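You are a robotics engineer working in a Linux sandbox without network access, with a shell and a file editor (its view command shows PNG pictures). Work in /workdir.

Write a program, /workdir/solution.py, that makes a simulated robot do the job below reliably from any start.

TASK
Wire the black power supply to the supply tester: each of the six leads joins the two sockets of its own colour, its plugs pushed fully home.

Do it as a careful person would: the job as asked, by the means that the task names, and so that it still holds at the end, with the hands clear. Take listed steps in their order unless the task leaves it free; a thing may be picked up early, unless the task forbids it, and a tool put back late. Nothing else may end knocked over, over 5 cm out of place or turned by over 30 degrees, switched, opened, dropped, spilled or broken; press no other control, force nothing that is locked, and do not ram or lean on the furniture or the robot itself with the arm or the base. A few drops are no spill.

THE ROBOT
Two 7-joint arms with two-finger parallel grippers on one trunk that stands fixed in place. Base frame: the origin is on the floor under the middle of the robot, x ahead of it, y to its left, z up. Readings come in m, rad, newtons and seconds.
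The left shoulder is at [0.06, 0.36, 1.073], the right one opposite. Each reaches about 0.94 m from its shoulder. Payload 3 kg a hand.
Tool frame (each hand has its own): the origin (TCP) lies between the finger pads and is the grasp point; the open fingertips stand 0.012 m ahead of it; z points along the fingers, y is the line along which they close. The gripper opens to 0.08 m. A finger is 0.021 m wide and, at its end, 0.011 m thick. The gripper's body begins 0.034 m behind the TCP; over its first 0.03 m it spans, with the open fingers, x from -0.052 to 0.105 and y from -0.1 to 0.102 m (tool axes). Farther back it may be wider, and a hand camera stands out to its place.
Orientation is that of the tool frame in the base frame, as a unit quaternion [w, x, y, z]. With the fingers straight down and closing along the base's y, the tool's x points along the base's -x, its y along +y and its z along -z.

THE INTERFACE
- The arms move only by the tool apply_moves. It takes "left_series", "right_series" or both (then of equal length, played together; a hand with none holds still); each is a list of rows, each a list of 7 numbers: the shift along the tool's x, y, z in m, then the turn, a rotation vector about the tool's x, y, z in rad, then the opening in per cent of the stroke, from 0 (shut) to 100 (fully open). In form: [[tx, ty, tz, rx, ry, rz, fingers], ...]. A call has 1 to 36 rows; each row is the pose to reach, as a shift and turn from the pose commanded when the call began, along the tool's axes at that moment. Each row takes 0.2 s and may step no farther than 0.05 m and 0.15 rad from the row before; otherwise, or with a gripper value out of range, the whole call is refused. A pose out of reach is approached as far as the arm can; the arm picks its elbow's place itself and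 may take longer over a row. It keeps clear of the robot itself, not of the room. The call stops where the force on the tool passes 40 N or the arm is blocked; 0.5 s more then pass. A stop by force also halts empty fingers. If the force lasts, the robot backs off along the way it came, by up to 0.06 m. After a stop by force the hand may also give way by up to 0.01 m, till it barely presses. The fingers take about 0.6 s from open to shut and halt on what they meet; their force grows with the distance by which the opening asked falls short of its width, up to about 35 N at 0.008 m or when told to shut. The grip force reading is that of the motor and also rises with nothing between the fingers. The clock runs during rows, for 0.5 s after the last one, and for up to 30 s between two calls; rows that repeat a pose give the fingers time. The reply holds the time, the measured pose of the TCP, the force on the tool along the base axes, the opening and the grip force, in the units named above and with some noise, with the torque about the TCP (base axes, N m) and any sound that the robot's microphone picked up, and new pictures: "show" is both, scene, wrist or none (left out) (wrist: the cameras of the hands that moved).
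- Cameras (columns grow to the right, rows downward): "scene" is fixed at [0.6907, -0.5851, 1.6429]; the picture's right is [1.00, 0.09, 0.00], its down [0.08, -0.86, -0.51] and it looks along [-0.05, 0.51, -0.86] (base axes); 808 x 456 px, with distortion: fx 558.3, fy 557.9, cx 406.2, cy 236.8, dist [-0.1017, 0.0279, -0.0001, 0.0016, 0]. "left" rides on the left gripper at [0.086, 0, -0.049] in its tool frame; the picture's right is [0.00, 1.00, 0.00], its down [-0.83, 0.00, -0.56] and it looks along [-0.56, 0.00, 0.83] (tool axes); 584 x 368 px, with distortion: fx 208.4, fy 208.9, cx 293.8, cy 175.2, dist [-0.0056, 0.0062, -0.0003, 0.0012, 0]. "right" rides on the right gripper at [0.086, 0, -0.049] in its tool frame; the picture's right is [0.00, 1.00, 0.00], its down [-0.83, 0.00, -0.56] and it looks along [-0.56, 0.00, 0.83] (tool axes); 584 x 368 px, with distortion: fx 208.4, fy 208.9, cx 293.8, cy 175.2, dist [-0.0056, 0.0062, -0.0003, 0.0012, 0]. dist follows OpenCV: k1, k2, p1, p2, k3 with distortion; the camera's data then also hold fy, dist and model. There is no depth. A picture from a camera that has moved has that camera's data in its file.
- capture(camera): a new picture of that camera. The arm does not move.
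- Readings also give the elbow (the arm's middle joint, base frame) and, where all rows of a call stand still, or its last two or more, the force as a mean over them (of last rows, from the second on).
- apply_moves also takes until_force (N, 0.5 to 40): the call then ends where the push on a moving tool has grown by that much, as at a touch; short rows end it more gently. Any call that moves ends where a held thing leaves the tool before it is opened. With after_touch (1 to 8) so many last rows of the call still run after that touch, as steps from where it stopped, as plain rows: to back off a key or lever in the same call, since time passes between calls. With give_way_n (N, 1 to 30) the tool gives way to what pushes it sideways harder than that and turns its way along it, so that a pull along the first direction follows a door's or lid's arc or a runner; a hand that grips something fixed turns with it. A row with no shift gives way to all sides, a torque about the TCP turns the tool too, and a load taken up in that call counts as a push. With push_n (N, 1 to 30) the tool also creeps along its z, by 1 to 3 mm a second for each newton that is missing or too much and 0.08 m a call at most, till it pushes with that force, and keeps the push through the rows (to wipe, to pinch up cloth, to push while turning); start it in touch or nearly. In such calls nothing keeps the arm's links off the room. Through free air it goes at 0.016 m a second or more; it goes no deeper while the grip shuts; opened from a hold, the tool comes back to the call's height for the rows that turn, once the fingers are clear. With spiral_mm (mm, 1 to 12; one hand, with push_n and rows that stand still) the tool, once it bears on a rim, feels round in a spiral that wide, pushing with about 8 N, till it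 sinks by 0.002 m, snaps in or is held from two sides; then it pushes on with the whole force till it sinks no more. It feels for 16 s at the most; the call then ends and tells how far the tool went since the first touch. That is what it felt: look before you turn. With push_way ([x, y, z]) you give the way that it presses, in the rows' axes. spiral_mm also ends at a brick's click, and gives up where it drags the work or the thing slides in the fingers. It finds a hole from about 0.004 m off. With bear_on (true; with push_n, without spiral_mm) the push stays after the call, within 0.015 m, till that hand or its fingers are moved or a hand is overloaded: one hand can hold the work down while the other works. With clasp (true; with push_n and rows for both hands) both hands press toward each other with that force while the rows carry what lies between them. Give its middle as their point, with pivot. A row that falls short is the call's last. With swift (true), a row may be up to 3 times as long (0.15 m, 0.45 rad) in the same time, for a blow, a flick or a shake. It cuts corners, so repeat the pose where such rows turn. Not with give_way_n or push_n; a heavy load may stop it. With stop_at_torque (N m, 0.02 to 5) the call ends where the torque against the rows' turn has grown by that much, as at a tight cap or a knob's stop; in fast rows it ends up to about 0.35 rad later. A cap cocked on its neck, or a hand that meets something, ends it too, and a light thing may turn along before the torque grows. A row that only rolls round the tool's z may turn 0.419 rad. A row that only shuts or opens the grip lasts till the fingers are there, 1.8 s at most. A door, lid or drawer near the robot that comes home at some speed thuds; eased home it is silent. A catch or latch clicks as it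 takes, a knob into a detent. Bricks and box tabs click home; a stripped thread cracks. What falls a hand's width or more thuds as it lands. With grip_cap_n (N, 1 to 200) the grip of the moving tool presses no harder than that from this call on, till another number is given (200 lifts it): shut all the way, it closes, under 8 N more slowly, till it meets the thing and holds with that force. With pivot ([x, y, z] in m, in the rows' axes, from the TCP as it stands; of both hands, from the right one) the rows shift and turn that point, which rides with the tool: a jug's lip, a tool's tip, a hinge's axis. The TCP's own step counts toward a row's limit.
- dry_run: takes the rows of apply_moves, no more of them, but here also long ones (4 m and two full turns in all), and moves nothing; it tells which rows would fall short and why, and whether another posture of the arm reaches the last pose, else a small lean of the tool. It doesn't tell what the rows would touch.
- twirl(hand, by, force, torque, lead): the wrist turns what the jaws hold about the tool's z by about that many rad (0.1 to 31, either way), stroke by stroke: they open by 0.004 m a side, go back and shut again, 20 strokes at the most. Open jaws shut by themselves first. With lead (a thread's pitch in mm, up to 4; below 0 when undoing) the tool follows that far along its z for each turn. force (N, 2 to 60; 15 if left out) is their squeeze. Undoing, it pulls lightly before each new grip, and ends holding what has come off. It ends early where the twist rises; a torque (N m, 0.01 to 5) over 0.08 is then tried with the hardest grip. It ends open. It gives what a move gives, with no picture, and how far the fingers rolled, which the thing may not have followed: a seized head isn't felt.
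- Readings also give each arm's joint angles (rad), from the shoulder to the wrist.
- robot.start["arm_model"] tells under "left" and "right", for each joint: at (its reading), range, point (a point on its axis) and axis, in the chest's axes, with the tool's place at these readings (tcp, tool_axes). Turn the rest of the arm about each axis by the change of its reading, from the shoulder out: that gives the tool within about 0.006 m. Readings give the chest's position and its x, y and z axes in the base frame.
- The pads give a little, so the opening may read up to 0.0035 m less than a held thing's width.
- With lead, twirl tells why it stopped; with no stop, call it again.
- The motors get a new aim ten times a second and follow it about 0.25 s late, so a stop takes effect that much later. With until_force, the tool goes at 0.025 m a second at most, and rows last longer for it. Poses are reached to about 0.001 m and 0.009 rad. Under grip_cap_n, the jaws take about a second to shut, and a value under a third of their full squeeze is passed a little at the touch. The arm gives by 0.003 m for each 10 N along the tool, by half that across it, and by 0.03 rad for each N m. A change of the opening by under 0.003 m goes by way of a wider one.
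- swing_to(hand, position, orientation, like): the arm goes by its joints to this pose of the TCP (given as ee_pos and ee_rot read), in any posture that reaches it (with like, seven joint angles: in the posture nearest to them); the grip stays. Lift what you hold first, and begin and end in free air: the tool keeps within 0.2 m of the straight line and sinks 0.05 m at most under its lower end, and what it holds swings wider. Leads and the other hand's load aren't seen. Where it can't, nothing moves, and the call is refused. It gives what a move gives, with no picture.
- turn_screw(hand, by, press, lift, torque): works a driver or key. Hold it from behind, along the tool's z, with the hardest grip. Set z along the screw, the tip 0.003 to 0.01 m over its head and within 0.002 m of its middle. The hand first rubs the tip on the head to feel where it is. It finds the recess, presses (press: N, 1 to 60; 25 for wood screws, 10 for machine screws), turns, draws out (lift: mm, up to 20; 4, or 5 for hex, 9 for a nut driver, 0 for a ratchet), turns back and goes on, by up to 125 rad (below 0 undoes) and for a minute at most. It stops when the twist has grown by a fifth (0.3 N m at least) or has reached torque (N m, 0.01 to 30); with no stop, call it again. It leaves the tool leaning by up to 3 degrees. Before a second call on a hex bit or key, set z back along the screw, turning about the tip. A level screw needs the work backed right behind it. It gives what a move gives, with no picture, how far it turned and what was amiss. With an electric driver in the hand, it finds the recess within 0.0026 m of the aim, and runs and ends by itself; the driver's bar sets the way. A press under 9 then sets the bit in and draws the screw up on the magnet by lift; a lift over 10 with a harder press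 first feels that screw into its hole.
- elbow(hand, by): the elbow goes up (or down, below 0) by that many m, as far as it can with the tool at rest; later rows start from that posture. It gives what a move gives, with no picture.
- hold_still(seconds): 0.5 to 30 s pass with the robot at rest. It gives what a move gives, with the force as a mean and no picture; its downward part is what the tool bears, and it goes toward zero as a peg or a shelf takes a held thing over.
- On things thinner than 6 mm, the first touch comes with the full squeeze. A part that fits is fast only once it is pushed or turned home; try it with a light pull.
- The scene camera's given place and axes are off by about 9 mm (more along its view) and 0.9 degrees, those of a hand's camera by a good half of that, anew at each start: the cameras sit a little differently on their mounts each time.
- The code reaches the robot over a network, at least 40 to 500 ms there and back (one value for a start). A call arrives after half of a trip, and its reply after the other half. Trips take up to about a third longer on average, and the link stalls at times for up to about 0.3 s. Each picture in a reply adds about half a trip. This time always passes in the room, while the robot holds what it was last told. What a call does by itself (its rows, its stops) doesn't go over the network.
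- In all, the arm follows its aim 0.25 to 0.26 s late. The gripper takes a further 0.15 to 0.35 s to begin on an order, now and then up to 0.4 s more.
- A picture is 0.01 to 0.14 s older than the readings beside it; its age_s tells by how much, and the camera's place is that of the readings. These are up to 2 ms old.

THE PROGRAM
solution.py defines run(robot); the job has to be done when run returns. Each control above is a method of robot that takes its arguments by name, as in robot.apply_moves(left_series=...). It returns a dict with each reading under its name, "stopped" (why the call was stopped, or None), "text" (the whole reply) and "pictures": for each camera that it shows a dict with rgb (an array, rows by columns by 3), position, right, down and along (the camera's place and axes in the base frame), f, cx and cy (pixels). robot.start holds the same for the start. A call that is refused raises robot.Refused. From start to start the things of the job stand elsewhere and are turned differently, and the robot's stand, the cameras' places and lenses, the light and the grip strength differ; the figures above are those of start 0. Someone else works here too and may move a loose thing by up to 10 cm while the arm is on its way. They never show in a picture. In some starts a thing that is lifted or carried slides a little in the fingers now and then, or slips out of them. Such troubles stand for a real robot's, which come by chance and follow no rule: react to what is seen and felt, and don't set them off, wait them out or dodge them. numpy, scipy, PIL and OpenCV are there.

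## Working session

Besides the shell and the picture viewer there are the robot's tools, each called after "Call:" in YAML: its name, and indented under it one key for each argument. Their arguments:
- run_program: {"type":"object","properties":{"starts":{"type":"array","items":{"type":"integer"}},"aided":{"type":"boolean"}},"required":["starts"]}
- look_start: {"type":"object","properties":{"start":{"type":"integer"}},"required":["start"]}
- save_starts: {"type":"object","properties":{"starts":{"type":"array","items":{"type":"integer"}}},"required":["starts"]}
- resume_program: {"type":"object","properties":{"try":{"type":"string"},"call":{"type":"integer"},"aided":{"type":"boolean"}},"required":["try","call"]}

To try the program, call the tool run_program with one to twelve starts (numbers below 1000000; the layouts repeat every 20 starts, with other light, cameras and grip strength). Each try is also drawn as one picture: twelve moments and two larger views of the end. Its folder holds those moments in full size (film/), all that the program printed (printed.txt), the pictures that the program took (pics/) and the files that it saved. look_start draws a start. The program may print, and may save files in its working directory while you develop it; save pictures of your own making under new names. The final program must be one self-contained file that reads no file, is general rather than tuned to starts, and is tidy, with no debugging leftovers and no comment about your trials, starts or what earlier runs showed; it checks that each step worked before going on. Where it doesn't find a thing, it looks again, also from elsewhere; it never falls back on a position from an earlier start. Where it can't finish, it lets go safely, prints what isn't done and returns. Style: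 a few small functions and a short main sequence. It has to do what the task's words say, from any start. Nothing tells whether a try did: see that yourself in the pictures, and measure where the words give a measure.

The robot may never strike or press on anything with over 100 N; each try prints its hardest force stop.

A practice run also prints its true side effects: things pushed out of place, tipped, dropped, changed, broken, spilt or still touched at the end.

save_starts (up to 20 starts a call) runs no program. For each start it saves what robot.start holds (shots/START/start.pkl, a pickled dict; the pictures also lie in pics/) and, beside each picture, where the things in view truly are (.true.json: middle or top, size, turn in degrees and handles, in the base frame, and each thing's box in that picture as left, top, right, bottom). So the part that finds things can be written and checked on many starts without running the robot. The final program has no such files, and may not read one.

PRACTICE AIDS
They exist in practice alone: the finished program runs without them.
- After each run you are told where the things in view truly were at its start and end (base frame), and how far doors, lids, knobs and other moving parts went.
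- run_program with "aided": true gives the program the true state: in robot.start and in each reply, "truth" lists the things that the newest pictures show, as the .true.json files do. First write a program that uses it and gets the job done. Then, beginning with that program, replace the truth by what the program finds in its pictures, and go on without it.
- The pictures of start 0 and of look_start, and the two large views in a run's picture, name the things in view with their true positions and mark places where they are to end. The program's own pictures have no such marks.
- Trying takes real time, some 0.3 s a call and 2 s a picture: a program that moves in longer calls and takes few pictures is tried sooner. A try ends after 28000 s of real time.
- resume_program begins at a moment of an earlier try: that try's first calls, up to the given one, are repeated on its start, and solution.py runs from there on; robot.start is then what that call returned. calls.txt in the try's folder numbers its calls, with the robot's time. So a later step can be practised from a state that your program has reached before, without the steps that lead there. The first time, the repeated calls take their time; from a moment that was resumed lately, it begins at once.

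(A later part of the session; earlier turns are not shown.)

Call:
run_program:
  starts: [0,1,2,3,4,5,7,13,14,16,18,19]
  aided: true

```text
start 0: the program ran to its end; ended at 1706 s after 658 calls; force stops 0; side effects: psu green a is still touched; picture: runs/011_start0/film.png
truly, at the start (base frame, m): white lead middle [0.411, 0.011, 0.744]; white plug middle [0.492, 0.112, 0.747], turned -54.0 degrees; white plug middle [0.533, 0.056, 0.747], turned -54.0 degrees; red lead middle [0.492, -0.114, 0.745]; red plug middle [0.549, -0.003, 0.747], turned -36.0 degrees; red plug middle [0.57, -0.021, 0.748], turned -29.0 degrees; blue lead middle [0.533, -0.125, 0.745]; blue plug middle [0.636, -0.053, 0.747], turned -64.0 degrees; blue plug middle [0.648, -0.089, 0.747], turned -61.0 degrees; purple lead middle [0.671, -0.201, 0.743]; purple plug middle [0.725, -0.088, 0.747], turned -36.0 degrees; purple plug middle [0.763, -0.116, 0.747], turned -36.0 degrees; yellow lead middle [0.739, -0.285, 0.743]; yellow plug middle [0.789, -0.171, 0.747], turned -34.0 degrees; yellow plug middle [0.826, -0.195, 0.747], turned -34.0 degrees; green lead middle [0.817, -0.351, 0.743]
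truly, at the end (base frame, m): white lead middle [0.55, -0.022, 0.756]; white plug middle [0.57, 0.126, 0.766], turned -42.0 degrees; white plug middle [0.697, 0.0, 0.775], turned -46.0 degrees; red lead middle [0.598, -0.147, 0.752]; red plug middle [0.507, -0.047, 0.748], turned 36.0 degrees; red plug middle [0.606, -0.021, 0.752], turned 14.0 degrees; blue lead middle [0.595, -0.06, 0.763]; blue plug middle [0.737, -0.04, 0.776], turned 134.0 degrees; blue plug middle [0.611, 0.086, 0.767], turned 139.0 degrees; purple lead middle [0.668, -0.197, 0.743]; purple plug middle [0.724, -0.089, 0.747], turned -40.0 degrees; purple plug middle [0.766, -0.113, 0.747], turned -38.0 degrees; yellow lead middle [0.756, -0.245, 0.743]; green lead middle [0.666, -0.099, 0.775]; green plug middle [0.816, -0.141, 0.78], turned -46.0 degrees; green plug middle [0.64, 0.058, 0.766], turned -44.0 degrees

start 1: the program ran to its end; ended at 1388 s after 670 calls; force stops 0; side effects: none; picture: runs/011_start1/film.png
truly, at the start (base frame, m): white lead middle [0.429, 0.012, 0.744]; white plug middle [0.5, 0.12, 0.747], turned -49.0 degrees; white plug middle [0.546, 0.068, 0.747], turned -49.0 degrees; red lead middle [0.504, -0.134, 0.743]; red plug middle [0.546, -0.015, 0.747], turned -27.0 degrees; red plug middle [0.573, -0.035, 0.747], turned -25.0 degrees; blue lead middle [0.563, -0.181, 0.743]; blue plug middle [0.626, -0.075, 0.747], turned -40.0 degrees; blue plug middle [0.654, -0.097, 0.747], turned -40.0 degrees; purple lead middle [0.673, -0.2, 0.743]; purple plug middle [0.729, -0.088, 0.747], turned -37.0 degrees; purple plug middle [0.766, -0.117, 0.747], turned -37.0 degrees; yellow lead middle [0.712, -0.262, 0.743]; yellow plug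 middle [0.789, -0.164, 0.747], turned -48.0 degrees; yellow plug middle [0.818, -0.197, 0.747], turned -48.0 degrees; green lead middle [0.851, -0.319, 0.743]
truly, at the end (base frame, m): white lead middle [0.543, -0.012, 0.755]; white plug middle [0.556, 0.141, 0.766], turned -43.0 degrees; white plug middle [0.694, 0.004, 0.775], turned -45.0 degrees; red lead middle [0.629, -0.063, 0.776]; red plug middle [0.588, 0.11, 0.806], turned -45.0 degrees; red plug middle [0.794, -0.096, 0.776], turned -45.0 degrees; blue lead middle [0.585, -0.047, 0.758]; blue plug middle [0.597, 0.101, 0.766], turned -44.0 degrees; blue plug middle [0.733, -0.036, 0.776], turned -48.0 degrees; purple lead middle [0.68, -0.097, 0.775]; purple plug middle [0.622, 0.076, 0.806], turned -45.0 degrees; purple plug middle [0.853, -0.155, 0.776], turned -45.0 degrees; yellow lead middle [0.613, -0.002, 0.783]; yellow plug middle [0.554, 0.143, 0.806], turned -44.0 degrees; yellow plug middle [0.763, -0.066, 0.776], turned -48.0 degrees; green lead middle [0.652, -0.092, 0.761]

start 2: the program ran to its end; ended at 1444 s after 676 calls; force stops 2, the hardest at 40 N; side effects: none; picture: runs/011_start2/film.png
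truly, at the start (base frame, m): white lead middle [0.428, -0.096, 0.744]; white plug middle [0.483, 0.021, 0.747], turned -41.0 degrees; white plug middle [0.536, -0.024, 0.747], turned -41.0 degrees; red lead middle [0.49, -0.178, 0.743]; red plug middle [0.57, -0.077, 0.747], turned -45.0 degrees; red plug middle [0.594, -0.116, 0.747], turned -50.0 degrees; blue lead middle [0.557, -0.24, 0.743]; blue plug middle [0.642, -0.153, 0.747], turned -55.0 degrees; blue plug middle [0.67, -0.183, 0.747], turned -55.0 degrees; purple lead middle [0.667, -0.266, 0.743]; purple plug middle [0.745, -0.169, 0.747], turned -50.0 degrees; purple plug middle [0.776, -0.205, 0.747], turned -50.0 degrees; yellow lead middle [0.679, -0.35, 0.743]; yellow plug middle [0.779, -0.271, 0.747], turned -58.0 degrees; yellow plug middle [0.782, -0.295, 0.747], turned -47.0 degrees; green lead middle [0.807, -0.36, 0.743]
truly, at the end (base frame, m): white lead middle [0.545, -0.087, 0.755]; white plug middle [0.567, 0.059, 0.766], turned -44.0 degrees; white plug middle [0.692, -0.067, 0.775], turned -48.0 degrees; red lead middle [0.627, -0.138, 0.776]; red plug middle [0.599, 0.028, 0.805], turned -45.0 degrees; red plug middle [0.794, -0.167, 0.776], turned -45.0 degrees; blue lead middle [0.59, -0.121, 0.766]; blue plug middle [0.608, 0.019, 0.766], turned -43.0 degrees; blue plug middle [0.734, -0.107, 0.776], turned -47.0 degrees; purple lead middle [0.681, -0.181, 0.773]; purple plug middle [0.634, -0.008, 0.805], turned -39.0 degrees; purple plug middle [0.853, -0.226, 0.776], turned -45.0 degrees; yellow lead middle [0.596, -0.107, 0.773]; yellow plug middle [0.566, 0.061, 0.806], turned -44.0 degrees; yellow plug middle [0.763, -0.137, 0.776], turned -47.0 degrees; green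 lead middle [0.66, -0.175, 0.759]

start 3: the program ran to its end; ended at 1698 s after 838 calls; force stops 1, the hardest at 40 N; side effects: none; picture: runs/011_start3/film.png
truly, at the start (base frame, m): white lead middle [0.311, -0.06, 0.744]; white plug middle [0.404, 0.031, 0.747], turned -61.0 degrees; white plug middle [0.437, -0.029, 0.747], turned -61.0 degrees; red lead middle [0.434, -0.214, 0.743]; red plug middle [0.493, -0.103, 0.747], turned -39.0 degrees; red plug middle [0.53, -0.133, 0.747], turned -39.0 degrees; blue lead middle [0.52, -0.199, 0.743]; blue plug middle [0.58, -0.09, 0.747], turned -41.0 degrees; blue plug middle [0.61, -0.116, 0.747], turned -41.0 degrees; purple lead middle [0.577, -0.321, 0.743]; purple plug middle [0.624, -0.205, 0.747], turned -33.0 degrees; purple plug middle [0.664, -0.231, 0.747], turned -33.0 degrees; yellow lead middle [0.805, -0.347, 0.743]; yellow plug middle [0.85, -0.231, 0.747], turned -31.0 degrees; yellow plug middle [0.887, -0.254, 0.747], turned -31.0 degrees; green lead middle [0.663, -0.378, 0.743]
truly, at the end (base frame, m): white lead middle [0.462, -0.079, 0.755]; white plug middle [0.494, 0.062, 0.766], turned -45.0 degrees; white plug middle [0.607, -0.058, 0.775], turned -53.0 degrees; red lead middle [0.544, -0.136, 0.778]; red plug middle [0.526, 0.031, 0.806], turned -45.0 degrees; red plug middle [0.706, -0.161, 0.776], turned -47.0 degrees; blue lead middle [0.508, -0.118, 0.766]; blue plug middle [0.534, 0.022, 0.766], turned -44.0 degrees; blue plug middle [0.648, -0.099, 0.776], turned -52.0 degrees; purple lead middle [0.594, -0.176, 0.774]; purple plug middle [0.56, -0.004, 0.806], turned -44.0 degrees; purple plug middle [0.763, -0.222, 0.776], turned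 -48.0 degrees; yellow lead middle [0.514, -0.104, 0.772]; yellow plug middle [0.492, 0.064, 0.806], turned -44.0 degrees; yellow plug middle [0.677, -0.13, 0.776], turned -49.0 degrees; green lead middle [0.576, -0.171, 0.76]

start 4: the program ran to its end; ended at 1702 s after 796 calls; force stops 1, the hardest at 40 N; side effects: psu yellow a is still touched; psu yellow lead is still touched; psu green lead is still touched; picture: runs/011_start4/film.png
truly, at the start (base frame, m): white lead middle [0.352, -0.055, 0.744]; white plug middle [0.432, 0.048, 0.747], turned -53.0 degrees; white plug middle [0.473, -0.008, 0.747], turned -53.0 degrees; red lead middle [0.416, -0.181, 0.743]; red plug middle [0.504, -0.091, 0.747], turned -55.0 degrees; red plug middle [0.531, -0.13, 0.747], turned -55.0 degrees; blue lead middle [0.537, -0.21, 0.743]; blue plug middle [0.61, -0.111, 0.747], turned -46.0 degrees; blue plug middle [0.638, -0.139, 0.747], turned -46.0 degrees; purple lead middle [0.606, -0.306, 0.743]; purple plug middle [0.651, -0.189, 0.747], turned -32.0 degrees; purple plug middle [0.692, -0.215, 0.747], turned -32.0 degrees; yellow lead middle [0.803, -0.344, 0.75]; yellow plug middle [0.855, -0.234, 0.748], turned -32.0 degrees; yellow plug middle [0.892, -0.257, 0.747], turned -32.0 degrees; green lead middle [0.756, -0.416, 0.743]
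truly, at the end (base frame, m): white lead middle [0.464, -0.077, 0.756]; white plug middle [0.488, 0.068, 0.766], turned -45.0 degrees; white plug middle [0.611, -0.057, 0.775], turned -48.0 degrees; red lead middle [0.415, -0.179, 0.743]; red plug middle [0.504, -0.091, 0.747], turned -55.0 degrees; red plug middle [0.53, -0.129, 0.747], turned -59.0 degrees; blue lead middle [0.508, -0.116, 0.757]; blue plug middle [0.529, 0.027, 0.766], turned -42.0 degrees; blue plug middle [0.65, -0.098, 0.776], turned -48.0 degrees; purple lead middle [0.598, -0.21, 0.743]; purple plug middle [0.712, -0.245, 0.747], turned -118.0 degrees; purple plug middle [0.703, -0.285, 0.747], turned -119.0 degrees; yellow lead middle [0.423, -0.125, 0.753]; yellow plug middle [0.542, -0.192, 0.748], turned -104.0 degrees; yellow plug middle [0.396, -0.261, 0.747], turned -179.0 degrees; green lead middle [0.562, -0.16, 0.76]

start 5: the program ran to its end; ended at 1705 s after 783 calls; force stops 0; side effects: none; picture: runs/011_start5/film.png
truly, at the start (base frame, m): white lead middle [0.365, -0.036, 0.744]; white plug middle [0.451, 0.062, 0.747], turned -57.0 degrees; white plug middle [0.489, 0.004, 0.747], turned -57.0 degrees; red lead middle [0.408, -0.164, 0.743]; red plug middle [0.5, -0.079, 0.747], turned -58.0 degrees; red plug middle [0.525, -0.119, 0.747], turned -58.0 degrees; blue lead middle [0.527, -0.223, 0.743]; blue plug middle [0.59, -0.117, 0.747], turned -40.0 degrees; blue plug middle [0.621, -0.142, 0.747], turned -40.0 degrees; purple lead middle [0.591, -0.288, 0.745]; purple plug middle [0.648, -0.173, 0.747], turned -36.0 degrees; purple plug middle [0.681, -0.207, 0.747], turned -36.0 degrees; yellow lead middle [0.61, -0.353, 0.745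]; yellow plug middle [0.7, -0.273, 0.748], turned -59.0 degrees; yellow plug middle [0.726, -0.301, 0.747], turned -57.0 degrees; green lead middle [0.685, -0.466, 0.743]
truly, at the end (base frame, m): white lead middle [0.467, -0.083, 0.755]; white plug middle [0.494, 0.062, 0.766], turned -44.0 degrees; white plug middle [0.617, -0.067, 0.774], turned -54.0 degrees; red lead middle [0.548, -0.138, 0.774]; red plug middle [0.526, 0.031, 0.806], turned -45.0 degrees; red plug middle [0.715, -0.17, 0.776], turned -48.0 degrees; blue lead middle [0.512, -0.123, 0.76]; blue plug middle [0.535, 0.02, 0.766], turned -40.0 degrees; blue plug middle [0.656, -0.108, 0.776], turned -53.0 degrees; purple lead middle [0.601, -0.176, 0.771]; purple plug middle [0.56, -0.004, 0.806], turned -44.0 degrees; purple plug middle [0.771, -0.232, 0.776], turned -49.0 degrees; yellow lead middle [0.489, -0.117, 0.763]; yellow plug middle [0.492, 0.064, 0.806], turned -44.0 degrees; yellow plug middle [0.623, -0.271, 0.747], turned -138.0 degrees; green lead middle [0.577, -0.172, 0.759]

start 7: the program ran to its end; ended at 1702 s after 806 calls; force stops 2, the hardest at 40 N; side effects: none; picture: runs/011_start7/film.png
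truly, at the start (base frame, m): white lead middle [0.367, -0.08, 0.744]; white plug middle [0.415, 0.041, 0.747], turned -37.0 degrees; white plug middle [0.47, -0.001, 0.747], turned -37.0 degrees; red lead middle [0.499, -0.163, 0.743]; red plug middle [0.523, -0.04, 0.747], turned -22.0 degrees; red plug middle [0.556, -0.054, 0.747], turned -17.0 degrees; blue lead middle [0.56, -0.171, 0.745]; blue plug middle [0.636, -0.074, 0.747], turned -46.0 degrees; blue plug middle [0.657, -0.096, 0.747], turned -44.0 degrees; purple lead middle [0.601, -0.256, 0.743]; purple plug middle [0.685, -0.163, 0.747], turned -53.0 degrees; purple plug middle [0.713, -0.2, 0.747], turned -53.0 degrees; yellow lead middle [0.803, -0.239, 0.743]; yellow plug middle [0.916, -0.195, 0.747], turned -72.0 degrees; yellow plug middle [0.929, -0.237, 0.747], turned -72.0 degrees; green lead middle [0.728, -0.382, 0.743]
truly, at the end (base frame, m): white lead middle [0.51, -0.053, 0.755]; white plug middle [0.53, 0.097, 0.766], turned -44.0 degrees; white plug middle [0.656, -0.036, 0.775], turned -45.0 degrees; red lead middle [0.551, -0.177, 0.775]; red plug middle [0.45, -0.252, 0.747], turned -23.0 degrees; red plug middle [0.713, -0.164, 0.749], turned -63.0 degrees; blue lead middle [0.558, -0.079, 0.763]; blue plug middle [0.695, -0.076, 0.776], turned -51.0 degrees; blue plug middle [0.57, 0.057, 0.766], turned -43.0 degrees; purple lead middle [0.647, -0.373, 0.743]; purple plug middle [0.769, -0.309, 0.747], turned -71.0 degrees; purple plug middle [0.767, -0.405, 0.747], turned -85.0 degrees; yellow lead middle [0.558, -0.067, 0.774]; yellow plug middle [0.528, 0.099, 0.806], turned -44.0 degrees; yellow plug middle [0.726, -0.105, 0.776], turned -47.0 degrees; green lead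 middle [0.621, -0.137, 0.758]

start 13: the program ran to its end; ended at 931 s after 500 calls; force stops 0; side effects: none; picture: runs/011_start13/film.png
truly, at the start (base frame, m): white lead middle [0.364, 0.126, 0.744]; white plug middle [0.288, 0.23, 0.747], turned 21.0 degrees; white plug middle [0.352, 0.255, 0.747], turned 21.0 degrees; red lead middle [0.41, 0.223, 0.743]; red plug middle [0.375, 0.347, 0.747], turned -5.0 degrees; red plug middle [0.422, 0.342, 0.747], turned -5.0 degrees; blue lead middle [0.513, 0.212, 0.743]; blue plug middle [0.473, 0.329, 0.747], turned 11.0 degrees; blue plug middle [0.512, 0.336, 0.747], turned 10.0 degrees; purple lead middle [0.587, 0.186, 0.743]; purple plug middle [0.581, 0.312, 0.747], turned -9.0 degrees; purple plug middle [0.628, 0.304, 0.747], turned -9.0 degrees; yellow lead middle [0.694, 0.179, 0.743]; yellow plug middle [0.673, 0.302, 0.747], turned -1.0 degrees; yellow plug middle [0.717, 0.301, 0.747], turned -1.0 degrees; green lead middle [0.833, 0.272, 0.743]
truly, at the end (base frame, m): white lead middle [0.402, 0.262, 0.757]; white plug middle [0.315, 0.376, 0.766], turned -4.0 degrees; white plug middle [0.489, 0.385, 0.775], turned -1.0 degrees; red lead middle [0.428, 0.234, 0.743]; red plug middle [0.418, 0.357, 0.747], turned -20.0 degrees; red plug middle [0.446, 0.352, 0.747], turned -8.0 degrees; blue lead middle [0.464, 0.264, 0.761]; blue plug middle [0.373, 0.371, 0.767], turned -2.0 degrees; blue plug middle [0.547, 0.387, 0.776], turned 0.0 degrees; purple lead middle [0.586, 0.186, 0.743]; purple plug middle [0.579, 0.311, 0.747], turned -7.0 degrees; purple plug middle [0.628, 0.304, 0.747], turned -8.0 degrees; yellow lead middle [0.694, 0.179, 0.743]; yellow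 plug middle [0.673, 0.302, 0.747], turned -1.0 degrees; yellow plug middle [0.717, 0.301, 0.747], turned -1.0 degrees; green lead middle [0.676, 0.25, 0.759]

start 14: the program ran to its end; ended at 1706 s after 704 calls; force stops 2, the hardest at 40 N; side effects: psu red a is still touched; picture: runs/011_start14/film.png
truly, at the start (base frame, m): white lead middle [0.37, -0.088, 0.744]; white plug middle [0.451, 0.013, 0.747], turned -54.0 degrees; white plug middle [0.492, -0.043, 0.747], turned -54.0 degrees; red lead middle [0.481, -0.253, 0.743]; red plug middle [0.523, -0.135, 0.747], turned -31.0 degrees; red plug middle [0.564, -0.159, 0.747], turned -31.0 degrees; blue lead middle [0.527, -0.204, 0.75]; blue plug middle [0.615, -0.124, 0.748], turned -54.0 degrees; blue plug middle [0.639, -0.156, 0.747], turned -54.0 degrees; purple lead middle [0.579, -0.309, 0.743]; purple plug middle [0.669, -0.221, 0.747], turned -57.0 degrees; purple plug middle [0.695, -0.261, 0.747], turned -57.0 degrees; yellow lead middle [0.697, -0.379, 0.743]; yellow plug middle [0.768, -0.276, 0.747], turned -45.0 degrees; yellow plug middle [0.799, -0.307, 0.747], turned -45.0 degrees; green lead middle [0.813, -0.428, 0.743]
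truly, at the end (base frame, m): white lead middle [0.496, -0.111, 0.754]; white plug middle [0.524, 0.033, 0.766], turned -45.0 degrees; white plug middle [0.644, -0.094, 0.773], turned -53.0 degrees; red lead middle [0.555, -0.197, 0.786]; red plug middle [0.482, -0.071, 0.841], turned -45.0 degrees; red plug middle [0.749, -0.193, 0.775], turned -47.0 degrees; blue lead middle [0.538, -0.141, 0.763]; blue plug middle [0.564, -0.007, 0.766], turned -44.0 degrees; blue plug middle [0.689, -0.133, 0.776], turned -47.0 degrees; purple lead middle [0.637, -0.203, 0.771]; purple plug middle [0.589, -0.033, 0.806], turned -45.0 degrees; purple plug middle [0.808, -0.252, 0.776], turned -46.0 degrees; yellow lead middle [0.575, -0.105, 0.78]; yellow plug middle [0.521, 0.035, 0.805], turned -44.0 degrees; yellow plug middle [0.719, -0.163, 0.776], turned -46.0 degrees; green lead middle [0.614, -0.2, 0.759]

start 16: the program ran to its end; ended at 1709 s after 826 calls; force stops 2, the hardest at 40 N; side effects: none; picture: runs/011_start16/film.png
truly, at the start (base frame, m): white lead middle [0.396, 0.162, 0.744]; white plug middle [0.391, 0.292, 0.747], turned -13.0 degrees; white plug middle [0.458, 0.276, 0.747], turned -13.0 degrees; red lead middle [0.51, 0.223, 0.743]; red plug middle [0.474, 0.343, 0.747], turned -8.0 degrees; red plug middle [0.521, 0.337, 0.747], turned -8.0 degrees; blue lead middle [0.645, 0.204, 0.743]; blue plug middle [0.586, 0.313, 0.747], turned 20.0 degrees; blue plug middle [0.623, 0.326, 0.747], turned 20.0 degrees; purple lead middle [0.74, 0.222, 0.745]; purple plug middle [0.68, 0.331, 0.747], turned 17.0 degrees; purple plug middle [0.722, 0.347, 0.747], turned 19.0 degrees; yellow lead middle [0.797, 0.221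, 0.744]; yellow plug middle [0.777, 0.344, 0.747], turned -1.0 degrees; yellow plug middle [0.817, 0.344, 0.747], turned 0.0 degrees; green lead middle [0.869, 0.206, 0.743]
truly, at the end (base frame, m): white lead middle [0.499, 0.27, 0.757]; white plug middle [0.412, 0.393, 0.766], turned 1.0 degrees; white plug middle [0.592, 0.384, 0.775], turned -2.0 degrees; red lead middle [0.512, 0.222, 0.743]; red plug middle [0.467, 0.341, 0.747], turned -4.0 degrees; red plug middle [0.52, 0.336, 0.747], turned -8.0 degrees; blue lead middle [0.553, 0.274, 0.759]; blue plug middle [0.469, 0.393, 0.766], turned 1.0 degrees; blue plug middle [0.649, 0.384, 0.776], turned -2.0 degrees; purple lead middle [0.543, 0.283, 0.761]; purple plug middle [0.66, 0.299, 0.748], turned 117.0 degrees; purple plug middle [0.657, 0.27, 0.755], turned 65.0 degrees; yellow lead middle [0.549, 0.318, 0.78]; yellow plug middle [0.409, 0.393, 0.806], turned 1.0 degrees; yellow plug middle [0.69, 0.381, 0.775], turned -4.0 degrees; green lead middle [0.621, 0.299, 0.765]

start 18: the program ran to its end; ended at 1394 s after 590 calls; force stops 3, the hardest at 40 N; side effects: none; picture: runs/011_start18/film.png
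truly, at the start (base frame, m): white lead middle [0.304, -0.087, 0.744]; white plug middle [0.381, 0.018, 0.747], turned -52.0 degrees; white plug middle [0.423, -0.037, 0.747], turned -52.0 degrees; red lead middle [0.465, -0.177, 0.743]; red plug middle [0.514, -0.061, 0.747], turned -34.0 degrees; red plug middle [0.553, -0.088, 0.747], turned -34.0 degrees; blue lead middle [0.533, -0.224, 0.743]; blue plug middle [0.591, -0.115, 0.747], turned -37.0 degrees; blue plug middle [0.623, -0.139, 0.747], turned -37.0 degrees; purple lead middle [0.574, -0.312, 0.743]; purple plug middle [0.642, -0.207, 0.747], turned -44.0 degrees; purple plug middle [0.676, -0.24, 0.747], turned -44.0 degrees; yellow lead middle [0.654, -0.382, 0.743]; yellow plug middle [0.706, -0.269, 0.747], turned -35.0 degrees; yellow plug middle [0.742, -0.294, 0.747], turned -35.0 degrees; green lead middle [0.79, -0.388, 0.743]
truly, at the end (base frame, m): white lead middle [0.462, -0.078, 0.754]; white plug middle [0.486, 0.071, 0.766], turned -44.0 degrees; white plug middle [0.61, -0.061, 0.774], turned -51.0 degrees; red lead middle [0.557, -0.119, 0.798]; red plug middle [0.714, -0.159, 0.776], turned -45.0 degrees; red plug middle [0.518, 0.039, 0.806], turned -45.0 degrees; blue lead middle [0.509, -0.117, 0.758]; blue plug middle [0.526, 0.03, 0.766], turned -41.0 degrees; blue plug middle [0.653, -0.1, 0.776], turned -47.0 degrees; purple lead middle [0.6, -0.168, 0.78]; purple plug middle [0.552, 0.005, 0.806], turned -44.0 degrees; purple plug middle [0.774, -0.218, 0.776], turned -45.0 degrees; yellow lead middle [0.511, -0.094, 0.779]; yellow plug middle [0.484, 0.073, 0.806], turned -45.0 degrees; yellow plug middle [0.681, -0.129, 0.776], turned -51.0 degrees; green lead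 middle [0.588, -0.135, 0.761]

start 19: the program ran to its end; ended at 1704 s after 850 calls; force stops 0; side effects: none; picture: runs/011_start19/film.png
truly, at the start (base frame, m): white lead middle [0.314, -0.047, 0.744]; white plug middle [0.417, 0.032, 0.747], turned -68.0 degrees; white plug middle [0.443, -0.032, 0.747], turned -68.0 degrees; red lead middle [0.451, -0.164, 0.743]; red plug middle [0.512, -0.055, 0.747], turned -40.0 degrees; red plug middle [0.548, -0.085, 0.747], turned -40.0 degrees; blue lead middle [0.523, -0.204, 0.743]; blue plug middle [0.595, -0.104, 0.747], turned -45.0 degrees; blue plug middle [0.623, -0.132, 0.747], turned -45.0 degrees; purple lead middle [0.555, -0.262, 0.743]; purple plug middle [0.639, -0.169, 0.747], turned -53.0 degrees; purple plug middle [0.667, -0.207, 0.747], turned -53.0 degrees; yellow lead middle [0.698, -0.389, 0.743]; yellow plug middle [0.711, -0.265, 0.747], turned -16.0 degrees; yellow plug middle [0.753, -0.277, 0.747], turned -16.0 degrees; green lead middle [0.854, -0.397, 0.777]
truly, at the end (base frame, m): white lead middle [0.465, -0.08, 0.756]; white plug middle [0.494, 0.062, 0.766], turned -45.0 degrees; white plug middle [0.61, -0.057, 0.775], turned -49.0 degrees; red lead middle [0.451, -0.166, 0.743]; red plug middle [0.51, -0.057, 0.747], turned -39.0 degrees; red plug middle [0.548, -0.085, 0.747], turned -41.0 degrees; blue lead middle [0.506, -0.118, 0.759]; blue plug middle [0.535, 0.021, 0.766], turned -42.0 degrees; blue plug middle [0.647, -0.099, 0.776], turned -50.0 degrees; purple lead middle [0.514, -0.131, 0.767]; purple plug middle [0.643, -0.197, 0.75], turned -108.0 degrees; purple plug middle [0.56, -0.004, 0.806], turned -45.0 degrees; yellow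 lead middle [0.389, -0.078, 0.762]; yellow plug middle [0.492, 0.065, 0.806], turned -45.0 degrees; yellow plug middle [0.455, -0.243, 0.748], turned -142.0 degrees; green lead middle [0.603, -0.122, 0.775]
```

```bash
cd /workdir; wc -l src/*.py; cat dev/s; ls runs | tail -30; nproc
```

```text
  120 src/a_head.py
  131 src/b_arm.py
  160 src/c_view.py
  108 src/d_panel.py
  100 src/e_plug.py
  279 src/f_bench.py
  123 src/g_crew.py
  152 src/h_grasp.py
  251 src/i_steps.py
 1424 total
#!/bin/bash
grep "SCENE\|HAUL\|PICK\|pushed\|SETBACK\|GONE\|pop\|thud\|cpu\|DONE\|CRASH\|hauled False" /workdir/runs/$1/notes.txt | awk '/SCENE/{s=$5; next}{$1="";$2=""; print "s" s, $0}' | sed -E 's/  */ /g; s/([0-9]\.[0-9]{3})[0-9]/\1/g; s/0\./\./g; s/(pushed [A-Za-z]* \[ ?[^ ]* [^ ]* [^ ]*) .*/\1/; s/the (left|right) arm was stopped: stopped in/stop/' | cut -c1-${2:-125} | awk '/pushed True/{printf " OK%s", substr($0,index($0,"True")+4); next}{printf "\n%s",$0}'; echo
003_start0
004_start0
005_start0
005_start16
006_start0
007_start0
007_start13
007_start5
007_start8
008_start5
009_start0
009_start2
009_start5
009_start9
010_start0
010_start2
010_start5
010_start9
011_start0
011_start1
011_start13
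011_start14
011_start16
011_start18
011_start19
011_start2
011_start3
011_start4
011_start5
011_start7
2
```

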